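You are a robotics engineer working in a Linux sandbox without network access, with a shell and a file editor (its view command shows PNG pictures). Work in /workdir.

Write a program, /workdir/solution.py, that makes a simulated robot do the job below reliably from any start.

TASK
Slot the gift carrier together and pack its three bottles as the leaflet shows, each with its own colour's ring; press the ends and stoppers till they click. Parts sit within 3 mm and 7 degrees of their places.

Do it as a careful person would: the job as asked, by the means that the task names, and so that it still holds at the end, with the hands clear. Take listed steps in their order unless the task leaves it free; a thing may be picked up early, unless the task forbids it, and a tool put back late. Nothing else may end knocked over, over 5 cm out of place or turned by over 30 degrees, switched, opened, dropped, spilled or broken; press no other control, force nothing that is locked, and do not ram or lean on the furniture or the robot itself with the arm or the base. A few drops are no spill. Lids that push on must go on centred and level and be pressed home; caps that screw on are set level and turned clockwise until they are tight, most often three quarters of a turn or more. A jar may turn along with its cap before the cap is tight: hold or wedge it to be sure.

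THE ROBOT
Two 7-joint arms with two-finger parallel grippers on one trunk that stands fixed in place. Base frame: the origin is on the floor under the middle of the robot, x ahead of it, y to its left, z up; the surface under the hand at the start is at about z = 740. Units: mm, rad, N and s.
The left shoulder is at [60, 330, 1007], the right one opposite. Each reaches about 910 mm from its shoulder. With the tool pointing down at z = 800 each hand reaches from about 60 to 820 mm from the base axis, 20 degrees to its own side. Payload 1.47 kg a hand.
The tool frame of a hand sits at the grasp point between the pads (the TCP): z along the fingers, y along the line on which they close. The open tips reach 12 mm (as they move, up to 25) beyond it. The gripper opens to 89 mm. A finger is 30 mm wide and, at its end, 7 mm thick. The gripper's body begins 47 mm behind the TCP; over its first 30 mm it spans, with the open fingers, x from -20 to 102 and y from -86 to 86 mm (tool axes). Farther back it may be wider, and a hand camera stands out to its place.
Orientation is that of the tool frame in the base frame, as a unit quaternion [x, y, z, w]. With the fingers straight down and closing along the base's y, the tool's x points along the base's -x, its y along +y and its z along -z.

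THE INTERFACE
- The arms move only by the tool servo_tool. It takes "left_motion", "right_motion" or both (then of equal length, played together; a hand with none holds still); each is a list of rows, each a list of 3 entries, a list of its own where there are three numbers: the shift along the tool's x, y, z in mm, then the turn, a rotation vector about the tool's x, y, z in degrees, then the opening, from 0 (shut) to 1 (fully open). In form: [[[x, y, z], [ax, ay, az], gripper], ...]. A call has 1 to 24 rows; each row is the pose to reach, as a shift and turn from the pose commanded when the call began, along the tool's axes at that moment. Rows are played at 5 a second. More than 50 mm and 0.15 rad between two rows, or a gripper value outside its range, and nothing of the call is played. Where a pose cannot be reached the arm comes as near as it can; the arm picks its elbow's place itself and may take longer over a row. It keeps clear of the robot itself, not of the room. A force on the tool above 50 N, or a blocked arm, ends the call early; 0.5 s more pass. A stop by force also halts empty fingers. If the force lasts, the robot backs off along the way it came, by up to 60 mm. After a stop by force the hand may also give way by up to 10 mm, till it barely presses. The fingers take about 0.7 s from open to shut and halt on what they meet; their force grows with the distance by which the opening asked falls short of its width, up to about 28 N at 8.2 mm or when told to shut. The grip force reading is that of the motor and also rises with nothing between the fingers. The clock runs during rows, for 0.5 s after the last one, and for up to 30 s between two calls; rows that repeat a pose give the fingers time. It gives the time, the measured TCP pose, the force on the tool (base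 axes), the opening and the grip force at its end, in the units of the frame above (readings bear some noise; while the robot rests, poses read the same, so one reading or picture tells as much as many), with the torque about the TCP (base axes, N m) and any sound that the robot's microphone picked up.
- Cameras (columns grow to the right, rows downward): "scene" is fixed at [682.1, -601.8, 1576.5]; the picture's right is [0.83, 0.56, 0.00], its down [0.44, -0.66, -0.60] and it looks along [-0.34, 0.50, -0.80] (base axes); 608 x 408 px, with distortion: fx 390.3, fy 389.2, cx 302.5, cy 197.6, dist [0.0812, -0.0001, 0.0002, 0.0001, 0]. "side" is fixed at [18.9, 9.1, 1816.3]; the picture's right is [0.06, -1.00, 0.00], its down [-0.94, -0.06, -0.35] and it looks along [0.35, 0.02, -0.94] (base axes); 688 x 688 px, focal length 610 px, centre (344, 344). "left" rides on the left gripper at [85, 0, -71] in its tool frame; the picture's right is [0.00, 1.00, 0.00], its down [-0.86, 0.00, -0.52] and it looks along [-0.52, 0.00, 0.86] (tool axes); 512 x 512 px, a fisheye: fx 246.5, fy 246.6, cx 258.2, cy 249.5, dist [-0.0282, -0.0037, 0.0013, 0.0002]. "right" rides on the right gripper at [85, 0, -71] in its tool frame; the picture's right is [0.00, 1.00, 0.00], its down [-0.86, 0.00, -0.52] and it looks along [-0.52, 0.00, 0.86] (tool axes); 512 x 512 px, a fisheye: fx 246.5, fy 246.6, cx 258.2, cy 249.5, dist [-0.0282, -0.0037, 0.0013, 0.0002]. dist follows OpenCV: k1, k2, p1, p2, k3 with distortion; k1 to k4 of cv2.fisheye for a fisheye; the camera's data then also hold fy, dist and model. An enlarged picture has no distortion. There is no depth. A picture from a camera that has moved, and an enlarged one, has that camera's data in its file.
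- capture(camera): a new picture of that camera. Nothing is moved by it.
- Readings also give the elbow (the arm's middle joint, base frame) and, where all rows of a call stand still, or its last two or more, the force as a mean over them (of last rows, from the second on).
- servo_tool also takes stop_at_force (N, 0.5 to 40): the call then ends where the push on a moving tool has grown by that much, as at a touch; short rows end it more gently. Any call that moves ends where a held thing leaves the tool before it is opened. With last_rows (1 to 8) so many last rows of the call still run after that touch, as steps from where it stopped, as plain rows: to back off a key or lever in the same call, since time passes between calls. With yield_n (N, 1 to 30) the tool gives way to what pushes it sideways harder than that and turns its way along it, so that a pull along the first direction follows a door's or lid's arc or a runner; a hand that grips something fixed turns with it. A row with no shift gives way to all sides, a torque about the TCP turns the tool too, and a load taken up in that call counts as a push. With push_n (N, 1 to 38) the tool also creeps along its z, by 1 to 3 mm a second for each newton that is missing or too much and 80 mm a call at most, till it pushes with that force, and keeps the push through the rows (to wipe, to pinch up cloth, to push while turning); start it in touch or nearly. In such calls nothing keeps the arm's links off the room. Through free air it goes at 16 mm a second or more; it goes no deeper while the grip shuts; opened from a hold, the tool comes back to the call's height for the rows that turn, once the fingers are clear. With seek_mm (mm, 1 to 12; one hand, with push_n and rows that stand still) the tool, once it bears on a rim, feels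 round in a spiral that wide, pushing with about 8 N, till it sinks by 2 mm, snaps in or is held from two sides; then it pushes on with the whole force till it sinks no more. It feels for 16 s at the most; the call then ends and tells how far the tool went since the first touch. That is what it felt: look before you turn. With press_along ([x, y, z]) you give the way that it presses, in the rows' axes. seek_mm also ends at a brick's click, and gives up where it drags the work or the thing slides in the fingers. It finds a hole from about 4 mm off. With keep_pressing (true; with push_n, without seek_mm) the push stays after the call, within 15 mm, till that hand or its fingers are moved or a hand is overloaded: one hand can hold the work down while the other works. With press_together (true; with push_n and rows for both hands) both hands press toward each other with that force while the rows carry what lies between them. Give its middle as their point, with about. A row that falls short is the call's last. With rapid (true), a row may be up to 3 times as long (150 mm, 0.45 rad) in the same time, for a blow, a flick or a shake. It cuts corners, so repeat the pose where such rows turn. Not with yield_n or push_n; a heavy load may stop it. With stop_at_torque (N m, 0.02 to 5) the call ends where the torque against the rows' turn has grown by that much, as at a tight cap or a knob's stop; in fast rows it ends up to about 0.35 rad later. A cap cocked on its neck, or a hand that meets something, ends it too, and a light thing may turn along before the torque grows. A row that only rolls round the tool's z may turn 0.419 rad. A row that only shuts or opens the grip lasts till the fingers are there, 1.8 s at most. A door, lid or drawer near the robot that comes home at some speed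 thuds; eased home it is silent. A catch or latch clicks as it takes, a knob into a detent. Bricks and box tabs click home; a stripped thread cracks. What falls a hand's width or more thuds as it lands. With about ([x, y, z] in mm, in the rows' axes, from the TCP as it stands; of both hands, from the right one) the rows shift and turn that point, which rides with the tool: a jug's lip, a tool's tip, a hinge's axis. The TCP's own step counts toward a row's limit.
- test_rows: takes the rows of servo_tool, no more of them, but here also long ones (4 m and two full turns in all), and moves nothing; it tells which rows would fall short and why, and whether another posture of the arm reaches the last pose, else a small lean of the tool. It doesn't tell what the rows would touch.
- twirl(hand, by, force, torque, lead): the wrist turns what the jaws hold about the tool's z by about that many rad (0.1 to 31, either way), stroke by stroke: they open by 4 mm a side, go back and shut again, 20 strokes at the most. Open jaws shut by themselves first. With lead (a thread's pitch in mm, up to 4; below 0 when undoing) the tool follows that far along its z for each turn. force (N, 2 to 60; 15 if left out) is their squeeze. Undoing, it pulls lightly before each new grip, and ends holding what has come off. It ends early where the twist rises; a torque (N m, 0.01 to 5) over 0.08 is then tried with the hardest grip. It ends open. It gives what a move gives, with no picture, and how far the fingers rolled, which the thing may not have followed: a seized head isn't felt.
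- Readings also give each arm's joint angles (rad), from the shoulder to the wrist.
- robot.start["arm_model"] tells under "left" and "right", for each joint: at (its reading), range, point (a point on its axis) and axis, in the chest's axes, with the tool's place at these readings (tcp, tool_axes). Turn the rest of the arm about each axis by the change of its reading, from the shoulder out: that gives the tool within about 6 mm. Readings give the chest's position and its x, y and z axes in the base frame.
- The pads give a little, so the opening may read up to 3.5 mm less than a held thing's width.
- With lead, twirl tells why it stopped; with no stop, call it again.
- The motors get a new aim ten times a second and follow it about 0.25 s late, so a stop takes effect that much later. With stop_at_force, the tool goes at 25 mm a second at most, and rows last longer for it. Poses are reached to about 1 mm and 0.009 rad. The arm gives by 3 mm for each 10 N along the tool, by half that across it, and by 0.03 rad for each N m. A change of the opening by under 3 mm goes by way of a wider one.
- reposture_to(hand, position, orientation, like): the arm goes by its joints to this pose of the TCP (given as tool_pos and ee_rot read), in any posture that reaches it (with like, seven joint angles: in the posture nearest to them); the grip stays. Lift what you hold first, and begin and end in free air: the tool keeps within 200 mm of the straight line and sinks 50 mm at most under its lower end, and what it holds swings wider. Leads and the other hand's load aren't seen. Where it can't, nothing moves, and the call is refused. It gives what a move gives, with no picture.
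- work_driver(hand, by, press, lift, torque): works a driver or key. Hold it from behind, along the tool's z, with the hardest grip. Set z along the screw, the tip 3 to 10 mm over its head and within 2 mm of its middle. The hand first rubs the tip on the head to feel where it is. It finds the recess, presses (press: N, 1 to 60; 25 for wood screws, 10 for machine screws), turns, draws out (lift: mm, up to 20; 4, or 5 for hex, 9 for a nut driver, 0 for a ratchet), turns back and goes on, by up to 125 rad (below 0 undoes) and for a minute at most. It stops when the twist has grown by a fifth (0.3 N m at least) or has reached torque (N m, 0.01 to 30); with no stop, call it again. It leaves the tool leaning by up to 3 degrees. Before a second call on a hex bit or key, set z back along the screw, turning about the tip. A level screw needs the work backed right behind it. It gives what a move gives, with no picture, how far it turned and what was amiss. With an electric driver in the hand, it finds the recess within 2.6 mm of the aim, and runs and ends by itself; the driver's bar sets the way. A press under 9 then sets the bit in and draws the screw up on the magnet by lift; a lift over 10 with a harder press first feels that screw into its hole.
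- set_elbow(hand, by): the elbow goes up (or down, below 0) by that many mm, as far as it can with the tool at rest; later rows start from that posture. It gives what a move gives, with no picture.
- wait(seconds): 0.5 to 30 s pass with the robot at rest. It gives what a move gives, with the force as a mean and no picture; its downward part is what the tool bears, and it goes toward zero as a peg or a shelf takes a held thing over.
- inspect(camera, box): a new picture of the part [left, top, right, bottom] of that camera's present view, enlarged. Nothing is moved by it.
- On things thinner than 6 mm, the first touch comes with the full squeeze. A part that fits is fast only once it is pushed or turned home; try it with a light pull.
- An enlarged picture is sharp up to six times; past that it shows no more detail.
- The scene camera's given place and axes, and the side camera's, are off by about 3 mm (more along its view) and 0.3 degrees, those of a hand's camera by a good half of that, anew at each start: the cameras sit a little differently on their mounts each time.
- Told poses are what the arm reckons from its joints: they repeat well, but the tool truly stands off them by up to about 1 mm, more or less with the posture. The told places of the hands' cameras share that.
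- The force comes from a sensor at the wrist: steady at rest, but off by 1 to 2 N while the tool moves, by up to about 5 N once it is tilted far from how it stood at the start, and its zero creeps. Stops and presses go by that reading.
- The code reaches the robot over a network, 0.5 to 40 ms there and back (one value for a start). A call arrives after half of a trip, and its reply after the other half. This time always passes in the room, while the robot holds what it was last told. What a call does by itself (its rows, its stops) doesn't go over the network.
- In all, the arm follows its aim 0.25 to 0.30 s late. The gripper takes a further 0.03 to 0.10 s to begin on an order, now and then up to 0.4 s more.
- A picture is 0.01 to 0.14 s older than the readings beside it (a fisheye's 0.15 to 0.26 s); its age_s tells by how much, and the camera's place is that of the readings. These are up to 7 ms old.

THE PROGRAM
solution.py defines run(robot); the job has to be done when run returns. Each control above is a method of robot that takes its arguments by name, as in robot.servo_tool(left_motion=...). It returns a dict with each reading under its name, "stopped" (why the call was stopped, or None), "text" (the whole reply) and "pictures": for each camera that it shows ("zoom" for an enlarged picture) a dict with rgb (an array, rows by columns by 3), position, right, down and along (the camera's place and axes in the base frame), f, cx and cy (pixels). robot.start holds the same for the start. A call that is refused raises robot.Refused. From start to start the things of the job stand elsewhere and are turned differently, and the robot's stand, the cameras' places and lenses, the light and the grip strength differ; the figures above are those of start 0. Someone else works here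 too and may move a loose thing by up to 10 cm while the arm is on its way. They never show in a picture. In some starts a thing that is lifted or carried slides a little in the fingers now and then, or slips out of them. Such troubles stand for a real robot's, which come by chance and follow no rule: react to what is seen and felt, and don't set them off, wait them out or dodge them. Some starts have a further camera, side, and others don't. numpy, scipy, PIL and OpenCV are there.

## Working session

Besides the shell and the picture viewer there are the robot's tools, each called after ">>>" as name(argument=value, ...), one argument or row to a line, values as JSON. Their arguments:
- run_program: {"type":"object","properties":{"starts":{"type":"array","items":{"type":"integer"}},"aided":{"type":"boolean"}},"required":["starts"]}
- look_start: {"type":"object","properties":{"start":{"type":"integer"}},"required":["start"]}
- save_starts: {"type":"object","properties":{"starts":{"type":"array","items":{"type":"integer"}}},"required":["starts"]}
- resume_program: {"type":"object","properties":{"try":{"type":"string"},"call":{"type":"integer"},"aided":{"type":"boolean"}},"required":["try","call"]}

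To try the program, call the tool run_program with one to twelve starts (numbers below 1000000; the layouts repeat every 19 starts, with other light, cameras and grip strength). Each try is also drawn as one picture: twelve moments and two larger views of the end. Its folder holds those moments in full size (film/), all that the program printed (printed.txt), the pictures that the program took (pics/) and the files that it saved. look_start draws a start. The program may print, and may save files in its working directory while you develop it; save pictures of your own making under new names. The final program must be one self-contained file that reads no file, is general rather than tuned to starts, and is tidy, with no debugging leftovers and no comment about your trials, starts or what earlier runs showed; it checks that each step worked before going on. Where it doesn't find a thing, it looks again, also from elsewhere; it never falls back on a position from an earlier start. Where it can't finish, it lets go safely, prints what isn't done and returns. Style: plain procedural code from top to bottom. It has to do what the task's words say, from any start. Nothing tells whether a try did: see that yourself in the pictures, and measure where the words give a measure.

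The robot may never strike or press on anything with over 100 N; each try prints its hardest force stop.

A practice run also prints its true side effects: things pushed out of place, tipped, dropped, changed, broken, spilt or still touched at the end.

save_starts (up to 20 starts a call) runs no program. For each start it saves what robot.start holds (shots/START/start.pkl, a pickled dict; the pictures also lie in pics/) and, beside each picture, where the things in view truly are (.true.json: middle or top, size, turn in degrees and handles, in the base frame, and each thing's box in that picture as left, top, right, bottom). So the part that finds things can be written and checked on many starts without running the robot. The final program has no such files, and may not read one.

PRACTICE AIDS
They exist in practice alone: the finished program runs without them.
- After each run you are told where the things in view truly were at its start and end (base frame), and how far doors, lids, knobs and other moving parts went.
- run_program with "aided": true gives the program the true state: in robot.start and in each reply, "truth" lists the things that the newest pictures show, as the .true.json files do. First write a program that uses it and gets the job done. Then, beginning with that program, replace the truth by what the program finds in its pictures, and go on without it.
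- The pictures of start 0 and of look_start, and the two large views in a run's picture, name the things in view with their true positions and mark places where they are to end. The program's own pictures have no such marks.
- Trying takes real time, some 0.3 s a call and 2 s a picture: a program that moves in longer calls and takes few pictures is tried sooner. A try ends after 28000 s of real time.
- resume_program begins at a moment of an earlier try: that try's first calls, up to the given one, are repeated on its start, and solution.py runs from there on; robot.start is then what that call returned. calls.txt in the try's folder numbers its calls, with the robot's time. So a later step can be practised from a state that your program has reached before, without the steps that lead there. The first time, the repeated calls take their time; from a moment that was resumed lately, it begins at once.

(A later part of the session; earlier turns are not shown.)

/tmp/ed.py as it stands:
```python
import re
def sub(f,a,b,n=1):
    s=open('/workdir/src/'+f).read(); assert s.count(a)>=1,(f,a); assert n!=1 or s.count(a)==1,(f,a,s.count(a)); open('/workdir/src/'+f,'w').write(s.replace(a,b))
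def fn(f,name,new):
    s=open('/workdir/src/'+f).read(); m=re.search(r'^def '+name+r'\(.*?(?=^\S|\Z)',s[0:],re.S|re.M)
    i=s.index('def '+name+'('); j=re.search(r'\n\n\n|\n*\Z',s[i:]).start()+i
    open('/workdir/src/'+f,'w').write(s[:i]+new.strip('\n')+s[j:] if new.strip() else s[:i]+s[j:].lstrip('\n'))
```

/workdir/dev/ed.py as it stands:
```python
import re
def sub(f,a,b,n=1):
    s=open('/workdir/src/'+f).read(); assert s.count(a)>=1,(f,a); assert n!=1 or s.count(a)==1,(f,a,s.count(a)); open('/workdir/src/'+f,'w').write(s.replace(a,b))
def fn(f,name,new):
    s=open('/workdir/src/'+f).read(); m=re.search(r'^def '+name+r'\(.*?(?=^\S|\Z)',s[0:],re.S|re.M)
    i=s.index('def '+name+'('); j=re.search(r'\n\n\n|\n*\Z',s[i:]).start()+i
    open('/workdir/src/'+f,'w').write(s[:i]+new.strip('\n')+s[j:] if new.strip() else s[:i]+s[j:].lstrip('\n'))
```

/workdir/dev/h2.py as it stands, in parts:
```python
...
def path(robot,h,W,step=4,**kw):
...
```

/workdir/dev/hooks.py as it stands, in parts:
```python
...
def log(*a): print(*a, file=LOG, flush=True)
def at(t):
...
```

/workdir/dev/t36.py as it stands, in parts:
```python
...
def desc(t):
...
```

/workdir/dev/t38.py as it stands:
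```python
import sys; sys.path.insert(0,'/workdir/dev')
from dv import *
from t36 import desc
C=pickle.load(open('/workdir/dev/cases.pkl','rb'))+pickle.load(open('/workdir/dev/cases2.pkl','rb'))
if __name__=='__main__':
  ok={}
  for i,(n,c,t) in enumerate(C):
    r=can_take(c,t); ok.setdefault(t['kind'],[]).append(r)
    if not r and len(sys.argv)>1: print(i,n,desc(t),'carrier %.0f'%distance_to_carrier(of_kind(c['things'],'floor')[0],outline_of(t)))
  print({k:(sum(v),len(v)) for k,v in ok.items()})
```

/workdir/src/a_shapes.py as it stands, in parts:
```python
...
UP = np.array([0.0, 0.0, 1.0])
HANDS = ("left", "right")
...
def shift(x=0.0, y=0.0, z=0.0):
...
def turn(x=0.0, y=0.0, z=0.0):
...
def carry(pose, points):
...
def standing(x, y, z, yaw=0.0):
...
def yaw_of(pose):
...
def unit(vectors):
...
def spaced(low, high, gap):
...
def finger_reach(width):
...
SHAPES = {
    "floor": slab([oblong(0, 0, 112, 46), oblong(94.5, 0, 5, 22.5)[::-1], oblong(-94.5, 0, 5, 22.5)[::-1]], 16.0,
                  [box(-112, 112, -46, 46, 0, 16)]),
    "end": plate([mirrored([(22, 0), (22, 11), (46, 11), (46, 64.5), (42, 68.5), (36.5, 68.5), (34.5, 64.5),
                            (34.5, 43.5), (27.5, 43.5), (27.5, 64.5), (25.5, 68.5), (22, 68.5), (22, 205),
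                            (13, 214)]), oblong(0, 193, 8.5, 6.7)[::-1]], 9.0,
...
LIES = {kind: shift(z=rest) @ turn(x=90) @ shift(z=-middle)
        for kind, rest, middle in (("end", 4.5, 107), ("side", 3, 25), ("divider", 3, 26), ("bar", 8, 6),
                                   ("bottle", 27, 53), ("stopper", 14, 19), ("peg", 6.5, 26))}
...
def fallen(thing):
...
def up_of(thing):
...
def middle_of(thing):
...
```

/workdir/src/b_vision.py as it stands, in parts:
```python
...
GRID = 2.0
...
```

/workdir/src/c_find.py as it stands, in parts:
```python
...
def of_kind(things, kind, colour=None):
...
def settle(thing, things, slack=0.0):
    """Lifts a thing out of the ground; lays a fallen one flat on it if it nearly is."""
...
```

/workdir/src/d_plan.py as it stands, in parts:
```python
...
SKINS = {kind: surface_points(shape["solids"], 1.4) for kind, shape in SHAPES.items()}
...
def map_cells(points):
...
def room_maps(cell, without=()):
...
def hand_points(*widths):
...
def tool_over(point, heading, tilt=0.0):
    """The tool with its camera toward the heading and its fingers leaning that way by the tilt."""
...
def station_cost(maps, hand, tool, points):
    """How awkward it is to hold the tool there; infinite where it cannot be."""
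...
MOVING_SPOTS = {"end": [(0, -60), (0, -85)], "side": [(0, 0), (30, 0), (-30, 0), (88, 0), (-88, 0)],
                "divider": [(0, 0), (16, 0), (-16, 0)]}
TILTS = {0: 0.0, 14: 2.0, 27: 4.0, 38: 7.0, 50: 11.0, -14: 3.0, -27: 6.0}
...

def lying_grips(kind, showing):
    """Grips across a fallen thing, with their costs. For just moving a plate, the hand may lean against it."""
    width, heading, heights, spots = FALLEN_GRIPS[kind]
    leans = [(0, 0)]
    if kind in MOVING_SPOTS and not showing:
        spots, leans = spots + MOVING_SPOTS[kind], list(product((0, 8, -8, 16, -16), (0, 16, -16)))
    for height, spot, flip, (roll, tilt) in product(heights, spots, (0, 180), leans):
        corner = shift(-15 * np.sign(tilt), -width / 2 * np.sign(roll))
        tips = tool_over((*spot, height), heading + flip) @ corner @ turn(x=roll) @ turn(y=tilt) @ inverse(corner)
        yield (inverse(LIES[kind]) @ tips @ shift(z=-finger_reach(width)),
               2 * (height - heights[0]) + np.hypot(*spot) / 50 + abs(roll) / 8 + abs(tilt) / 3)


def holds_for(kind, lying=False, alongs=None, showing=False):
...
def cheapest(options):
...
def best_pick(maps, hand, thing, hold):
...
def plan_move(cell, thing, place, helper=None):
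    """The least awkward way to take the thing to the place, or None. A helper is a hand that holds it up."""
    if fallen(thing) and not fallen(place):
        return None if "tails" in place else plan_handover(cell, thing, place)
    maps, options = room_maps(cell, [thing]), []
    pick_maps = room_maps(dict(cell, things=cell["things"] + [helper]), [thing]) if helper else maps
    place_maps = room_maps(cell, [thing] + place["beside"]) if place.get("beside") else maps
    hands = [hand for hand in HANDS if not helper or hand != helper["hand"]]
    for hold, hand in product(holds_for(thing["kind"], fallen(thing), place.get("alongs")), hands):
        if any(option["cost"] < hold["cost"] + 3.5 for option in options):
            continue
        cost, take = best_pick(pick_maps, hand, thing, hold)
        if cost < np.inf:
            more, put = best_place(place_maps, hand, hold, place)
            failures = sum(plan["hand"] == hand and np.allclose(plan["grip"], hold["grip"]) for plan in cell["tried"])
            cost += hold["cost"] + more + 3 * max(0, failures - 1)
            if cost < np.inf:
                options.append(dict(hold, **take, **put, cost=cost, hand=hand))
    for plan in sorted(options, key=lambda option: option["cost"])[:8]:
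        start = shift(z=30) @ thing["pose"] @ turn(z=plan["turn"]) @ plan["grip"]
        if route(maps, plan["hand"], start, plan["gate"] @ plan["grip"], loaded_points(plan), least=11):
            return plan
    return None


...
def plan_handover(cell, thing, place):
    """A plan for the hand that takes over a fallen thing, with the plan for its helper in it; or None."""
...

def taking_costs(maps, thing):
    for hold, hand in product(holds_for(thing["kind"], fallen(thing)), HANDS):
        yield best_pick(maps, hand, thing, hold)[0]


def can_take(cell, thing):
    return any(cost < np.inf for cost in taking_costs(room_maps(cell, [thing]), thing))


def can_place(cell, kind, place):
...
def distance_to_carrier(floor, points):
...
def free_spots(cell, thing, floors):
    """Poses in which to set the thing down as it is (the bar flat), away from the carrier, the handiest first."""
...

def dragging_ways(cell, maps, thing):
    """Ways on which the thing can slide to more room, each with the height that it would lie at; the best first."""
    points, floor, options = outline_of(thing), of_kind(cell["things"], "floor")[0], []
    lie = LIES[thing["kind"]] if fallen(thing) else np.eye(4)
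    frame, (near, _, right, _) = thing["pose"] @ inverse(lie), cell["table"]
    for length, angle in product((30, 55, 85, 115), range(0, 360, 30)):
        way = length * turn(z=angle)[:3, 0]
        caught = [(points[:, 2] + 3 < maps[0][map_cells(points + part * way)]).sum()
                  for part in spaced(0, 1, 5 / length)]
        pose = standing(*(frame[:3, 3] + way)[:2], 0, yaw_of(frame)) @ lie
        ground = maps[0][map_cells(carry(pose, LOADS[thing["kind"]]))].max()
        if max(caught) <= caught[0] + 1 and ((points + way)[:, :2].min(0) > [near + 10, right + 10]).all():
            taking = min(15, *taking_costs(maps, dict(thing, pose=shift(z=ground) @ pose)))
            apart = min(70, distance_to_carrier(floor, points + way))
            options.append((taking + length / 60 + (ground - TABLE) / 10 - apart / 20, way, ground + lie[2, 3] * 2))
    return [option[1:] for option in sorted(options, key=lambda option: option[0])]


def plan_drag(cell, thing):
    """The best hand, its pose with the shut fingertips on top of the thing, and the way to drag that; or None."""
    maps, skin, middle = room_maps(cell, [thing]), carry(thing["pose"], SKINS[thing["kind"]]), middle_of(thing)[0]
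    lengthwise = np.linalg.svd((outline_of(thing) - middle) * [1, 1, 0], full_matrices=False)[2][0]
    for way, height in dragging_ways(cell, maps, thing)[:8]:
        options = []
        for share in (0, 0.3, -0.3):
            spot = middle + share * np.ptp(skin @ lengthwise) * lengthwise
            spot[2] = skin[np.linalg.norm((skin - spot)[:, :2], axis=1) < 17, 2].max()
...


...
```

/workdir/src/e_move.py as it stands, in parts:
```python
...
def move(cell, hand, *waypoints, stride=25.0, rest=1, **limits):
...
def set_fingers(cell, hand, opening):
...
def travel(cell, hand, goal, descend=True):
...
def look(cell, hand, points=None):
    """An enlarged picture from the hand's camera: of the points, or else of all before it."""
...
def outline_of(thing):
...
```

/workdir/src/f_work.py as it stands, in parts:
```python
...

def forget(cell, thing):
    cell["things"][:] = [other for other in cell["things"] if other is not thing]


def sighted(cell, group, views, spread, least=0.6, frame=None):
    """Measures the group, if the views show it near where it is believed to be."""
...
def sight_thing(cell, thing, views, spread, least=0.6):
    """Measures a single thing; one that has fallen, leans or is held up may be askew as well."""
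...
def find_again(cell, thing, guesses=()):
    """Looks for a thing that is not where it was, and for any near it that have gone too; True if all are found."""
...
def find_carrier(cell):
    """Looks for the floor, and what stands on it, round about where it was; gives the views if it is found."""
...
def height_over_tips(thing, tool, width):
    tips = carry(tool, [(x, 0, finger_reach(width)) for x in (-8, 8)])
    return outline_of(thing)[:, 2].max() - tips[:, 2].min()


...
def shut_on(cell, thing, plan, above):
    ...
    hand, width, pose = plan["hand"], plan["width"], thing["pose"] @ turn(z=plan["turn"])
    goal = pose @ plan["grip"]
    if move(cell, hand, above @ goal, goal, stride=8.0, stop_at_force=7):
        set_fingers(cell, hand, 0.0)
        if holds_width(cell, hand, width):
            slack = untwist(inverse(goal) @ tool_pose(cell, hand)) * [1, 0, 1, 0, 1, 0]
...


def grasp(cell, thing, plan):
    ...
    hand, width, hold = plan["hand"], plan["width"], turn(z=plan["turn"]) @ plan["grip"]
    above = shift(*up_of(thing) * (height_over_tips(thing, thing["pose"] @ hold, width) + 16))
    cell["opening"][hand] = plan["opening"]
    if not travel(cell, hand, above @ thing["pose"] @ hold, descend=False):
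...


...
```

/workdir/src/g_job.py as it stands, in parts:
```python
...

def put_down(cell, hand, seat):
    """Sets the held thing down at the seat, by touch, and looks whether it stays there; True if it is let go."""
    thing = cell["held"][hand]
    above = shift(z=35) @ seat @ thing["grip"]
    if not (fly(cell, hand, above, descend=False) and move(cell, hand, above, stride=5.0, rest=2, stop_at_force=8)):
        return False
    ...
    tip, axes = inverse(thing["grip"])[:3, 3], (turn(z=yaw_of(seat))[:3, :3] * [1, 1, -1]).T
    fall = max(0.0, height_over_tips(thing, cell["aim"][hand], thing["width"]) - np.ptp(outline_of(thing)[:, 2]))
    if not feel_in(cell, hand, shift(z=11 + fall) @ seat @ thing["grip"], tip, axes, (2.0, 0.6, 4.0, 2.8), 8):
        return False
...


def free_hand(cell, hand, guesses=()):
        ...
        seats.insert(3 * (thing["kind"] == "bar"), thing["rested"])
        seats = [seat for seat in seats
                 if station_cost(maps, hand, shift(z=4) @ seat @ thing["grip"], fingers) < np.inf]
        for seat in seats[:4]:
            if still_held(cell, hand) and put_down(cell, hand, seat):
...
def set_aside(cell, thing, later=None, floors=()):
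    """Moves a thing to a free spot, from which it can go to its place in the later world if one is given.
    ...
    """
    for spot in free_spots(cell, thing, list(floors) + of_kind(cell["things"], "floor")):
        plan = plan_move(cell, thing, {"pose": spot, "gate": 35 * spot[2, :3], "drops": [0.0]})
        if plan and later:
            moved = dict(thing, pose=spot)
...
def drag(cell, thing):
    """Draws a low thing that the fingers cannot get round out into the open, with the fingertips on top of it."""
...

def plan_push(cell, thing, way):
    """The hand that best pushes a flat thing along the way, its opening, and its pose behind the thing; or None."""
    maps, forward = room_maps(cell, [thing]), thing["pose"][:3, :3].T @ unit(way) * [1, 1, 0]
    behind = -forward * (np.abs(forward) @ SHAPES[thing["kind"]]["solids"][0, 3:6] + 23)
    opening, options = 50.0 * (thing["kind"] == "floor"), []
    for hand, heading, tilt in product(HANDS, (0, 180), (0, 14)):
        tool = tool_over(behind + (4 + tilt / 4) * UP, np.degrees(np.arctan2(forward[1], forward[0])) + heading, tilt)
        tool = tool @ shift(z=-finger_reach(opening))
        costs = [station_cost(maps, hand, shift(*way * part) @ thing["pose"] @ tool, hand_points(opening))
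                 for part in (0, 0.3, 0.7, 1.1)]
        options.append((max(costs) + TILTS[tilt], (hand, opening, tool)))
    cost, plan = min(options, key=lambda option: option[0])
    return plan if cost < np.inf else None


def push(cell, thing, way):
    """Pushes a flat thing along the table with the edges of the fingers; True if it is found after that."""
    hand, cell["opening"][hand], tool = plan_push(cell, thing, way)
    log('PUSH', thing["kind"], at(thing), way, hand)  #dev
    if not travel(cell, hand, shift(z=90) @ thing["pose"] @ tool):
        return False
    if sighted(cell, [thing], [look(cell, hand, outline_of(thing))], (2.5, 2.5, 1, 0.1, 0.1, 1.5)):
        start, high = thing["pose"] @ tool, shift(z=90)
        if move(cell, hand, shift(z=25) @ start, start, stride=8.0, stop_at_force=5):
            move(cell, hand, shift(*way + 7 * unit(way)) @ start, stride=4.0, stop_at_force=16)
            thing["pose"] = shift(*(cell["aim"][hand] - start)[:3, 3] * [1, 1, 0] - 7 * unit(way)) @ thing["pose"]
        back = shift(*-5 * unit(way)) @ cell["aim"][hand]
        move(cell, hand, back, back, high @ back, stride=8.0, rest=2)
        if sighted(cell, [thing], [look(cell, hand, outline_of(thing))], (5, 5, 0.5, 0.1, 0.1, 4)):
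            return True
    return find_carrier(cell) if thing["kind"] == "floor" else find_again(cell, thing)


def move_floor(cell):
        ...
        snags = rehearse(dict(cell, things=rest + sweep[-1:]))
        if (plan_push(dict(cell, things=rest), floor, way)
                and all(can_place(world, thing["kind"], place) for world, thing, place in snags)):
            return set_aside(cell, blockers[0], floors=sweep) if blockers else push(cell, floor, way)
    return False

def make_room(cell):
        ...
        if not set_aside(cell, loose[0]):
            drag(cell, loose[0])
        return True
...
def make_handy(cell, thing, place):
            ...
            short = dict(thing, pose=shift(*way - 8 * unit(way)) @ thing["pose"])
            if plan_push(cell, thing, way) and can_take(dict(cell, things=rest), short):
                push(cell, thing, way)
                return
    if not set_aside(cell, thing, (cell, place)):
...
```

```bash
cd /workdir && cat > dev/t39.py <<'EOF'
import sys; sys.path.insert(0,'/workdir/dev')
from t38 import *
def draw(c,t,extra=None,R=130):
    m=middle_of(t)[0]; H=room_maps(c,[t])[0]; r,cc=map_cells(m); n=int(R/GRID)
    sub=H[r-n:r+n,cc-n:cc+n]; im=cv2.applyColorMap(np.clip((sub-738)*5,0,255).astype(np.uint8),cv2.COLORMAP_VIRIDIS); s=2.5
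    im=cv2.resize(im,None,fx=s,fy=s,interpolation=cv2.INTER_NEAREST)
    px=lambda p:(int(((p[1]-m[1])/GRID+n+.5)*s),int(((p[0]-m[0])/GRID+n+.5)*s))
    E=carry(t['pose'],SHAPES[t['kind']]['edges'][:,:3]); lo,hi=E[:,2].min(),E[:,2].max()
    for p in E: cv2.circle(im,px(p),1,(0,int(255*(p[2]-lo)/(hi-lo+1)),255),-1)
    for a,b in extra or []: cv2.arrowedLine(im,px(a),px(b),(255,255,255),2)
    return im
if __name__=='__main__':
  ims=[]
  for i in map(int,sys.argv[1:]):
    n,c,t=C[i]; im=draw(c,t); cv2.putText(im,str(i),(5,20),0,.7,(255,255,255),2); ims.append(im)
    maps=room_maps(c,[t]); best=[]
    for hold in holds_for(t['kind'],fallen(t)):
        tool=t['pose']@hold['grip']; P=carry(tool,hand_points(hold['width']+8,hold['width'])); r,cc=map_cells(P); d=maps[1][r,cc]-P[:,2]
        best.append((d.max().round(1),P[d.argmax()].round().tolist(),(inverse(tool)@np.r_[P[d.argmax()],1])[:3].round().tolist(),round(hold['cost'],1)))
    print(i,desc(t),'low %.1f'%outline_of(t)[:,2].min(),sorted(best)[0])
  while len(ims)%4: ims.append(ims[0]*0)
  cv2.imwrite('/workdir/v/a.png',np.vstack([np.hstack(ims[k:k+4]) for k in range(0,len(ims),4)]))
EOF
python3 dev/t39.py 7 8 9 17 22 92 107 122 132 110 102 72
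```

```text
7 divider [547. 268. 756.] fromflat 25 pitch -2 low 740.1 (np.float64(40.8), [575.0, 223.0, 771.0], [-16.0, 44.0, -0.0], np.float64(8.1))
8 divider [637. 247. 752.] fromflat 24 pitch 2 low 737.1 (np.float64(0.8), [638.0, 216.0, 739.0], [15.0, 33.0, 22.0], np.float64(4.3))
9 divider [608. 246. 751.] fromflat 20 pitch 2 low 737.5 (np.float64(0.8), [625.0, 272.0, 752.0], [16.0, -26.0, 22.0], np.float64(9.3))
17 side    [510. 196. 760.] fromflat 28 pitch -0 low 746.0 (np.float64(47.9), [477.0, 269.0, 748.0], [-16.0, -36.0, 21.0], np.float64(6.8))
22 divider [637. 152. 749.] fromflat 17 pitch -1 low 738.1 (np.float64(-0.2), [665.0, 118.0, 740.0], [15.0, 33.0, 22.0], np.float64(9.7))
92 divider [674. 301. 756.] fromflat 15 pitch 1 low 745.8 (np.float64(3.0), [693.0, 265.0, 755.0], [-16.0, -37.0, 14.0], np.float64(9.3))
107 divider [575. 202. 761.] fromflat 19 pitch -8 low 744.9 (np.float64(2.1), [539.0, 129.0, 809.0], [-4.0, 67.0, -26.0], np.float64(11.1))
122 side    [417. 190. 761.] fromflat 0 pitch -0 low 758.1 (np.float64(18.2), [463.0, 134.0, 748.0], [-4.0, 36.0, 21.0], np.float64(11.5))
132 divider [620. 245. 755.] fromflat 7 pitch 5 low 746.0 (np.float64(1.3), [560.0, 258.0, 745.0], [-15.0, 33.0, 22.0], np.float64(10.1))
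110 side    [573. 176. 756.] fromflat 5 pitch -4 low 743.9 (np.float64(160.9), [599.0, 193.0, 584.0], [-35.0, 52.0, -145.0], np.float64(7.9))
102 side    [304. 241. 759.] fromflat 9 pitch 7 low 739.6 (np.float64(148.5), [330.0, 283.0, 597.0], [35.0, -52.0, -145.0], np.float64(3.2))
72 divider [417. 199. 743.] fromflat 0 pitch 0 low 740.0 (np.float64(2.1), [453.0, 229.0, 750.0], [-8.0, -37.0, 21.0], np.float64(9.1))
```

View /workdir/v/a.png

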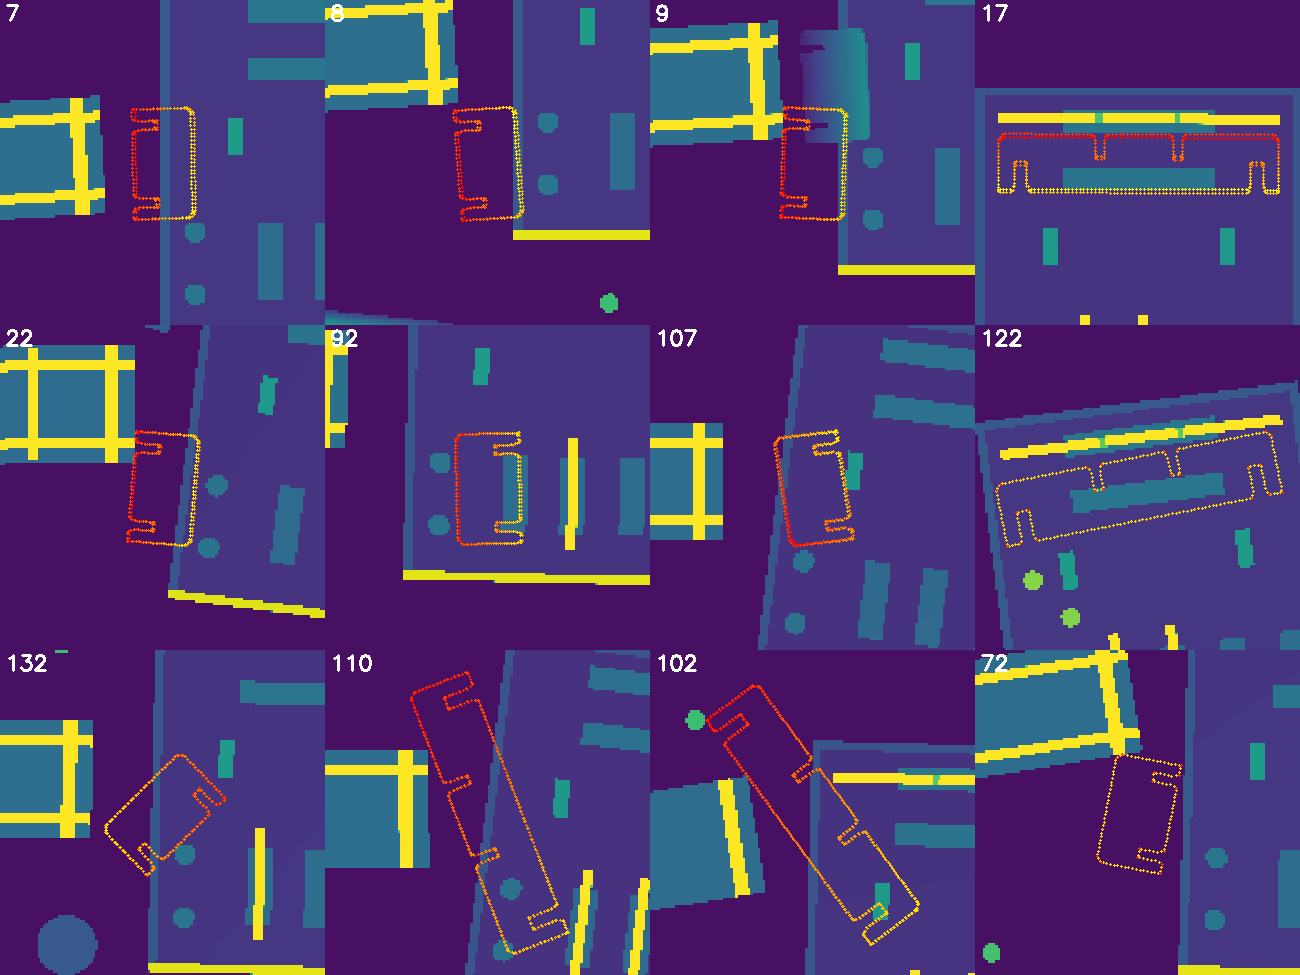

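```bash
cd /workdir && python3 - <<'EOF'
import sys; sys.path.insert(0,'dev')
from ed import *
fn('d_plan.py','taking_costs','')
fn('d_plan.py','can_take','''
def can_take(cell, thing, tries=None):
    maps, holds = room_maps(cell, [thing]), holds_for(thing["kind"], fallen(thing))[:tries]
    return any(best_pick(maps, hand, thing, hold)[0] < np.inf for hold, hand in product(holds, HANDS))
''')
fn('d_plan.py','dragging_ways','''
def plan_push(cell, thing, way):
    """The hand that best pushes a low thing along the way, its opening, its pose behind the thing, and the way."""
    maps, with_thing, forward, options = room_maps(cell, [thing]), room_maps(cell), unit(way), []
    opening, middle = 50.0 * (thing["kind"] == "floor"), middle_of(thing)[0]
    skin = carry(thing["pose"], SKINS[thing["kind"]]) - middle
    lane = skin[np.abs(skin @ np.cross(UP, forward)) < 12]
    rear = lane[lane @ forward < (lane @ forward).min() + 6]
    edge = middle + forward * (rear @ forward).min() + UP * rear[:, 2].max()
    fingers, corners = hand_points(opening), list(product((-15.5, 15.5), (-7, 7), [finger_reach(opening)]))
    for hand, side, tilt, depth in product(HANDS, range(0, 360, 180 if opening else 90), (0, 14, 27), (9, 6.5, 4, 2.5)):
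        tool = tool_over((0, 0, 0), np.degrees(np.arctan2(forward[1], forward[0])) + side, tilt)
        tips = carry(tool, corners)
        low = tips[tips[:, 2] < tips[:, 2].min() + 1].mean(0)
        tool = shift(*edge - low - depth * UP - forward * (((tips - low) @ forward).max() + 7)) @ tool
        cost = station_cost(with_thing, hand, tool, fingers) + TILTS[tilt] + 20 / depth + (side % 180 > 0)
        if cost < cheapest(options)[0]:
            cost += max(station_cost(maps, hand, shift(*(way + 7 * forward) * part) @ tool, fingers)
                        for part in spaced(0.1, 1, 15 / np.linalg.norm(way)))
            options.append((cost, (hand, opening, tool, way)) if cost < np.inf else (cost, None))
    return cheapest(options)[1]


def lying_after(maps, thing, way):
    """The thing as it would lie after sliding along the way: leaning as before, or flat if that is lower."""
    lie, moved = LIES[thing["kind"]] if fallen(thing) else np.eye(4), shift(*way) @ thing["pose"]
    frame, options = moved @ inverse(lie), []
    for pose in (moved, standing(*frame[:3, 3], yaw_of(frame)) @ lie):
        points = carry(pose, SKINS[thing["kind"]])
        rise = (maps[0][map_cells(points)] - points[:, 2]).max()
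        options.append((points[:, 2].mean() + rise, dict(thing, pose=shift(z=rise) @ pose)))
    return cheapest(options)[1]
''')
fn('d_plan.py','plan_drag','''
def plan_freeing(cell, thing):
    """The best push that gets a low thing out to where the fingers can take it; or None."""
    maps, points, options = room_maps(cell, [thing]), carry(thing["pose"], SKINS[thing["kind"]][::5]), []
    rest = dict(cell, things=[other for other in cell["things"] if other is not thing])
    (near, _, right, _), floor = cell["table"], of_kind(cell["things"], "floor")[0]
    for length, angle in product((20, 35, 55, 80, 110), range(0, 360, 30)):
        way = length * turn(z=yaw_of(thing["pose"]) + angle)[:3, 0]
        caught = [(points[:, 2] + 3 < maps[0][map_cells(points + part * way)]).mean()
                  for part in spaced(0, 1, 4 / length)]
        if max(caught) < caught[0] + 0.004 and ((points + way)[:, :2].min(0) > [near + 10, right + 10]).all():
            later = lying_after(maps, thing, way)
            cost = (length / 40 + 1.5 * (angle % 90 > 0) + 6 * (not can_take(rest, later, 60))
                    + np.ptp(outline_of(later)[:, 2]) / 15 - min(50, distance_to_carrier(floor, points + way)) / 25)
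            options.append((cost, way))
    plans = (plan_push(cell, thing, way) for _, way in sorted(options, key=lambda option: option[0]))
    return next((plan for plan in plans if plan), None)
''')
fn('g_job.py','plan_push','')
fn('g_job.py','drag','')
fn('g_job.py','push','''
def push(cell, thing, plan):
    """Pushes a low thing along with the fingertips; True if it is found after that."""
    hand, cell["opening"][hand], start, way = plan
    log('PUSH', thing["kind"], at(thing), way, hand, start[:3, 3], start[:3, 2])  #dev
    before, high, force = middle_of(thing)[0], shift(z=90), 16 if thing["kind"] == "floor" else 7
    if not travel(cell, hand, high @ start):
        return False
    if sight_thing(cell, thing, [look(cell, hand, outline_of(thing))], 2.5):
        start = shift(*(middle_of(thing)[0] - before)[:2]) @ start
        if move(cell, hand, shift(z=25) @ start, start, stride=8.0, stop_at_force=5):
            move(cell, hand, shift(*way + 7 * unit(way)) @ start, stride=4.0, stop_at_force=force)
            thing["pose"] = shift(*(cell["aim"][hand] - start)[:3, 3] * [1, 1, 0] - 7 * unit(way)) @ thing["pose"]
        back = shift(*-5 * unit(way)) @ cell["aim"][hand]
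        move(cell, hand, back, back, high @ back, stride=8.0, rest=2)
        view = look(cell, hand, outline_of(thing))
        if thing["pose"][2, 2] > 0.998 and sighted(cell, [thing], [view], (5, 5, 0.5, 0.1, 0.1, 4)):
            return True
    return find_carrier(cell) if thing["kind"] == "floor" else find_again(cell, thing)


def push_free(cell, thing):
    """Pushes a low thing that the fingers cannot get round out into the open."""
    plan = (fallen(thing) or thing["kind"] not in ("end", "bottle")) and plan_freeing(cell, thing)
    log('FREEING', thing["kind"], at(thing), bool(plan))  #dev
    if plan:
        push(cell, thing, plan)
''')
sub('g_job.py','''        if (plan_push(dict(cell, things=rest), floor, way)
                and all(can_place(world, thing["kind"], place) for world, thing, place in snags)):
            return set_aside(cell, blockers[0], floors=sweep) if blockers else push(cell, floor, way)
''','''        plan = plan_push(dict(cell, things=rest + [floor]), floor, way)
        if plan and all(can_place(world, thing["kind"], place) for world, thing, place in snags):
            return set_aside(cell, blockers[0], floors=sweep) if blockers else push(cell, floor, plan)
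''')
sub('g_job.py','''            if plan_push(cell, thing, way) and can_take(dict(cell, things=rest), short):
                push(cell, thing, way)
''','''            plan = plan_push(cell, thing, way)
            if plan and can_take(dict(cell, things=rest), short):
                push(cell, thing, plan)
''')
sub('g_job.py','drag(cell, loose[0])','push_free(cell, loose[0])')
sub('g_job.py','        drag(cell, thing)','        push_free(cell, thing)')
sub('g_job.py','''    for spot in free_spots(cell, thing, list(floors) + of_kind(cell["things"], "floor")):
        plan = plan_move(cell, thing, {"pose": spot, "gate": 35 * spot[2, :3], "drops": [0.0]})
''','''    drops = [0.0, 8.0, 16.0] if fallen(thing) and thing["kind"] in MOVING_SPOTS else [0.0]
    spots = free_spots(cell, thing, list(floors) + of_kind(cell["things"], "floor")) if can_take(cell, thing) else []
    for spot in spots:
        plan = plan_move(cell, thing, {"pose": spot, "gate": (35 + drops[-1]) * spot[2, :3], "drops": drops})
''')
EOF
cat > dev/t40.py <<'EOF'
import sys; sys.path.insert(0,'/workdir/dev')
from t39 import *
ims=[]
for i in map(int,sys.argv[1:]):
    n,c,t=C[i]; settle(t,c['things'],0.5); t0=time.time(); ok=can_take(c,t); p=None if ok else plan_freeing(c,t)
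    print(i,desc(t),ok,p and (p[0],p[2][:3,3].round(),p[2][:3,2].round(2),p[3].round()),'%.0fs'%(time.time()-t0),flush=True)
    if p: tip=carry(p[2],(0,0,25))
    im=draw(c,t,p and [(tip,tip+p[3])]); cv2.putText(im,str(i)+' ok'*ok,(5,20),0,.7,(255,255,255),2)
    if not ok: ims.append(im)
while len(ims)%4: ims.append(ims[0]*0)
cv2.imwrite('/workdir/v/a.png',np.vstack([np.hstack(ims[k:k+4]) for k in range(0,len(ims),4)]))
EOF
python3 dev/t40.py 1 7 8 9 17 22 29 45 51 72 90 92 107 117 122 129 132
```

```text
1 divider [636. 132. 762.] fromflat 51 pitch 0 False None 1s
7 divider [547. 268. 756.] fromflat 25 pitch -2 False ('left', array([614., 269., 781.]), array([ 0.,  0., -1.]), array([-55.,  -1.,  -0.])) 2s
8 divider [637. 247. 754.] fromflat 24 pitch 2 True None 0s
9 divider [608. 246. 753.] fromflat 20 pitch 2 True None 0s
17 side    [510. 196. 760.] fromflat 28 pitch -0 False ('left', array([509.,  62., 787.]), array([ 0.,  0., -1.]), array([ 0., 55.,  0.])) 2s
22 divider [637. 152. 750.] fromflat 17 pitch -1 True None 0s
29 divider [539. 115. 757.] fromflat 19 pitch -19 False ('left', array([595., 106., 799.]), array([-0.05, -0.45, -0.89]), array([-109.,   12.,    0.])) 3s
45 divider [445. 173. 758.] fromflat 21 pitch -0 False None 3s
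51 divider [568. 131. 758.] fromflat 20 pitch 10 False ('left', array([509., 129., 791.]), array([-0.03, -0.24, -0.97]), array([20., -3.,  0.])) 1s
72 divider [417. 199. 743.] fromflat 0 pitch 0 False None 3s
90 end     [570. 201. 781.] fromflat 17 pitch -4 False ('left', array([453., 249., 825.]), array([ 0.,  0., -1.]), array([19., -8., -0.])) 2s
92 divider [674. 301. 756.] fromflat 15 pitch 1 False ('left', array([617., 291., 782.]), array([ 0.01, -0.24, -0.97]), array([20.,  0.,  0.])) 1s
107 divider [575. 202. 761.] fromflat 19 pitch -8 False ('left', array([642., 213., 783.]), array([ 0.,  0., -1.]), array([-20.,  -3.,   0.])) 1s
117 end     [628. 172. 769.] fromflat 13 pitch -9 False ('left', array([734., 114., 777.]), array([ 0.,  0., -1.]), array([-17.,  10.,   0.])) 2s
122 side    [417. 190. 761.] fromflat 0 pitch -0 False ('left', array([392., 314., 784.]), array([ 0.,  0., -1.]), array([ 11., -54.,  -0.])) 3s
129 side    [554. 235. 759.] fromflat 0 pitch 0 False ('left', array([428., 231., 780.]), array([ 0.,  0., -1.]), array([20.,  1.,  0.])) 2s
132 divider [620. 245. 755.] fromflat 7 pitch 5 False ('left', array([606., 309., 775.]), array([ 0.44,  0.11, -0.89]), array([  5., -19.,   0.])) 1s
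```

View /workdir/v/a.png

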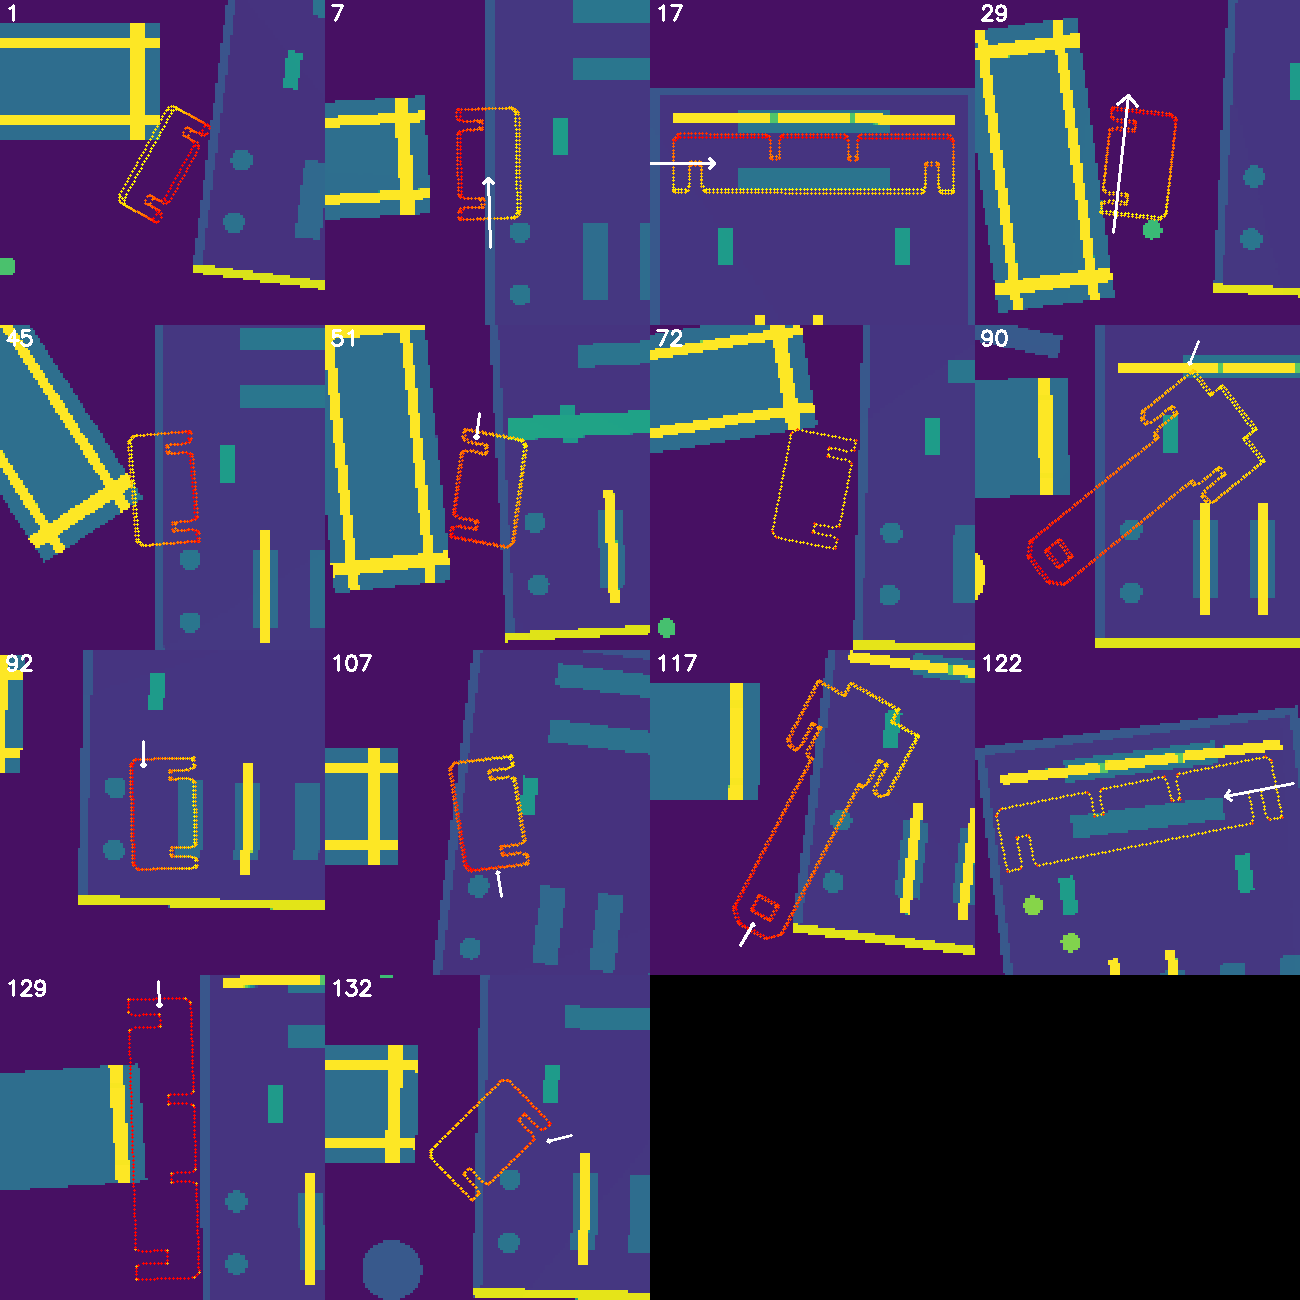

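```bash
cd /workdir && python3 - <<'EOF'
import sys; sys.path.insert(0,'dev')
from ed import *
fn('d_plan.py','plan_push','''
def poses_behind(thing, forward, opening, aside):
    """Tool poses with the fingertips just behind the thing, that far beside its middle; each with its cost."""
    middle, across = middle_of(thing)[0], np.cross(UP, forward)
    skin = carry(thing["pose"], SKINS[thing["kind"]]) - middle
    aside *= np.ptp(skin @ across)
    lane = skin[np.abs(skin @ across - aside) < 12]
    rear = lane[lane @ forward < (lane @ forward).min() + 6]
    edge = middle + aside * across + forward * (rear @ forward).min() + UP * rear[:, 2].max()
    for side, tilt, depth in product(range(0, 360, 180 if opening else 45), (0, 14, 27, 38), (9, 6.5, 4, 2.5)):
        tool = tool_over((0, 0, 0), np.degrees(np.arctan2(forward[1], forward[0])) + side, tilt)
        points = carry(tool, hand_points(opening))
        low = points[points[:, 2] < points[:, 2].min() + 1].mean(0)
        front = ((points - low)[points[:, 2] < low[2] + depth] @ forward).max()
        cost = TILTS[tilt] + 20 / depth + {0: 0, 90: 1}.get(side % 180, 3)
        yield cost, shift(*edge - low - depth * UP - (front + 7) * forward) @ tool


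def plan_push(cell, thing, way, aside=0.0):
    """The hand that best pushes a low thing along the way, its opening, its pose behind the thing, and the way."""
    maps, with_thing, options = room_maps(cell, [thing]), room_maps(cell), []
    opening, stages = 50.0 * (thing["kind"] == "floor"), spaced(0.1, 1, 15 / np.linalg.norm(way))
    for (cost, tool), hand in product(poses_behind(thing, unit(way), opening, aside), HANDS):
        if cost < cheapest(options)[0]:
            cost += station_cost(with_thing, hand, tool, hand_points(opening))
        if cost < cheapest(options)[0]:
            cost += max(station_cost(maps, hand, shift(*(way + 7 * unit(way)) * part) @ tool, hand_points(opening))
                        for part in stages)
        if cost < cheapest(options)[0]:
            options.append((cost, (hand, opening, tool, way)))
    return cheapest(options)[1]
''')
sub('d_plan.py','''            options.append((cost, way))
    plans = (plan_push(cell, thing, way) for _, way in sorted(options, key=lambda option: option[0]))
''','''            options += [(cost + 8 * abs(aside), way, aside) for aside in (0.0, 0.33, -0.33)]
    plans = (plan_push(cell, thing, way, aside) for _, way, aside in sorted(options, key=lambda option: option[0]))
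''')
EOF
python3 dev/t40.py 1 7 45 72 131 134 115 76
```

```text
1 divider [636. 132. 762.] fromflat 51 pitch 0 False ('left', array([586., 177., 785.]), array([-0.3 , -0.54, -0.79]), array([ 70., -39.,  -0.])) 1s
7 divider [547. 268. 756.] fromflat 25 pitch -2 False ('left', array([614., 269., 781.]), array([ 0.,  0., -1.]), array([-55.,  -1.,  -0.])) 2s
45 divider [445. 173. 758.] fromflat 21 pitch -0 False ('left', array([505., 180., 790.]), array([-0.4 , -0.47, -0.79]), array([-55.,  -5.,   0.])) 2s
72 divider [417. 199. 743.] fromflat 0 pitch 0 False None 8s
131 end     [586. 293. 777.] fromflat 43 pitch 42 False ('left', array([661., 189., 824.]), array([ 0.,  0., -1.]), array([-12.,  16.,   0.])) 1s
134 divider [663. 201. 776.] fromflat 52 pitch -52 False ('left', array([654., 243., 822.]), array([-0.32, -0.53, -0.79]), array([ 19., -78.,   0.])) 1s
115 side    [518. 141. 772.] fromflat 68 pitch -4 False ('left', array([606., 226., 804.]), array([ 0.11, -0.22, -0.97]), array([-18.,  -9.,   0.])) 2s
76 side    [324. 293. 772.] fromflat 53 pitch -2 False ('left', array([330., 371., 807.]), array([ 0.,  0., -1.]), array([ -2., -20.,   0.])) 2s
```

```bash
cd /workdir && python3 - <<'EOF'
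import sys; sys.path.insert(0,'dev')
from ed import *
sub('f_work.py','''    tips = carry(tool, [(x, 0, finger_reach(width)) for x in (-8, 8)])
''','''    tips = carry(tool, list(product((-8, 8), (-width / 2, width / 2), [finger_reach(width)])))
''')
sub('f_work.py','''    goal = pose @ plan["grip"]
    if move(cell, hand, above @ goal, goal, stride=8.0, stop_at_force=7):
        set_fingers(cell, hand, 0.0)
''','''    goal, thin = pose @ plan["grip"], lying_plate(thing)
    if move(cell, hand, above @ goal, goal @ shift(z=-3 * thin), stride=8.0, stop_at_force=7):
        if thin:
            move(cell, hand, goal @ shift(z=3), stride=1.5, stop_at_force=2.5)
        set_fingers(cell, hand, (width - 14) * thin)
''')
sub('f_work.py','''    above = shift(*up_of(thing) * (height_over_tips(thing, thing["pose"] @ hold, width) + 16))
''','''    up = -(thing["pose"] @ hold)[:3, 2] if lying_plate(thing) else up_of(thing)
    above = shift(*up * (height_over_tips(thing, thing["pose"] @ hold, width) + 16))
''')
sub('f_work.py','''    forget(cell, thing)
    cell["unseen"] = 900.0
''','''    forget(cell, thing)
    find_carrier(cell)
    cell["unseen"] = 900.0
''')
sub('d_plan.py','''def lying_grips(''','''def lying_plate(thing):
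    return fallen(thing) and thing["kind"] in MOVING_SPOTS


def lying_grips(''')
sub('d_plan.py','''        return None if "tails" in place else plan_handover(cell, thing, place)
''','''        leaning = lying_plate(thing) and thing["pose"][2, 1] < 0.985
        return None if leaning or "tails" in place else plan_handover(cell, thing, place)
''')
sub('g_job.py','''    drops = [0.0, 8.0, 16.0] if fallen(thing) and thing["kind"] in MOVING_SPOTS else [0.0]
''','''    drops = [0.0, 8.0, 16.0] if lying_plate(thing) else [0.0]
''')
sub('g_job.py','''def put_down(cell, hand, seat):
    """Sets the held thing down at the seat, by touch, and looks whether it stays there; True if it is let go."""
    thing = cell["held"][hand]
    above = shift(z=35) @ seat @ thing["grip"]
''','''def tips_below(thing, seat):
    """How far the fingertips reach below the held thing when it is turned as at the seat."""
    seated = dict(thing, pose=seat)
    return max(0.0, height_over_tips(seated, seat @ thing["grip"], thing["width"]) - np.ptp(outline_of(seated)[:, 2]))


def put_down(cell, hand, seat):
    """Sets the held thing down at the seat, by touch, and looks whether it stays there; True if it is let go."""
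    thing = cell["held"][hand]
    above = shift(z=35 + tips_below(thing, seat)) @ seat @ thing["grip"]
''')
sub('g_job.py','''    fall = max(0.0, height_over_tips(thing, cell["aim"][hand], thing["width"]) - np.ptp(outline_of(thing)[:, 2]))
''','''    fall = tips_below(thing, seat)
''')
sub('g_job.py','''        seats = [seat for seat in seats
                 if station_cost(maps, hand, shift(z=4) @ seat @ thing["grip"], fingers) < np.inf]
''','''        tools = [shift(z=4 + tips_below(thing, seat)) @ seat @ thing["grip"] for seat in seats]
        seats = [seat for seat, tool in zip(seats, tools) if station_cost(maps, hand, tool, fingers) < np.inf]
''')
EOF
cat dev/t16.py; cat dev/ov.py; sed -n '/^def runview/,/^def /p' dev/dv.py
```

```text
import sys; sys.path.insert(0,'/workdir/dev')
from t14 import *
def at(t): return f"{middle_of(t)[0].round()} lean {np.degrees(np.arccos(t['pose'][2,2])):.0f} yup {t['pose'][2,1]:.2f}"
dv.at=at; dv.log=print
C={(r[:3]+':'+r.split('start')[1],i):(r,f) for r,i,f in cases()}; ims=[]
for a in sys.argv[1:]:
    s,i=a.rsplit(':',1); r,f=C[s,int(i)]; V=load(r,f); t0=time.time(); k=f['kind']
    T=find_kind(V,k,f['colour'],f['area'],f['things'],f['count'],True); print(a,f"{time.time()-t0:.1f}s",[(np.round(u['centre']).tolist(),u['tilt']) for u in f['truth']])
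    for t in T:
        o=overlay(V[0],[t],f['things']); c=np.clip((project(V[0],middle_of(t)[0][None])[0]*2).astype(int),150,874); ims.append(o[c[1]-150:c[1]+150,c[0]-150:c[0]+150])
cv2.imwrite('v/a.png',np.hstack(ims)[:,:,::-1])
"""ov.py RUN n n n ... : overlays of logged views"""
import sys; sys.path.insert(0,'/workdir/dev')
from dv import *
ims=[]
for n in sys.argv[2:]:
    plain=n.endswith('p'); v=runview(sys.argv[1],int(n.rstrip('p'))); T=[t for t in v.get('things',[]) if t['kind'] in GRIPS or t['kind']=='floor'] if not plain else []
    o=cv2.resize(overlay(v,T,v.get('things',[])),(640,640),interpolation=cv2.INTER_AREA); cv2.putText(o,n,(5,25),0,.8,(255,255,255),2); ims.append(o)
while len(ims)%3 and len(ims)>3: ims.append(ims[0]*0)
cv2.imwrite('v/a.png',np.vstack([np.hstack(ims[i:i+3]) for i in range(0,len(ims),3)])[:,:,::-1])
def runview(run,n):
    d=glob.glob(f'/workdir/runs/{run}')[0]; V=pickle.load(open(d+'/views.pkl','rb'))
    F=[f for f in sorted(glob.glob(d+'/pics/*.png'),key=lambda f:int(os.path.basename(f).split('_')[0])) if not os.path.basename(f).startswith('000_')]
    v=dict(V[n]); v['rgb']=cv2.imread(F[n])[:,:,::-1].astype(np.float32); v['clear']=np.ones(v['rgb'].shape[:2],bool); v['file']=F[n]; v['n']=n
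    return mask_out(v,np.delete(hand_solids(v['w']),[3,4,5],0),v['tool'],0.3)
```

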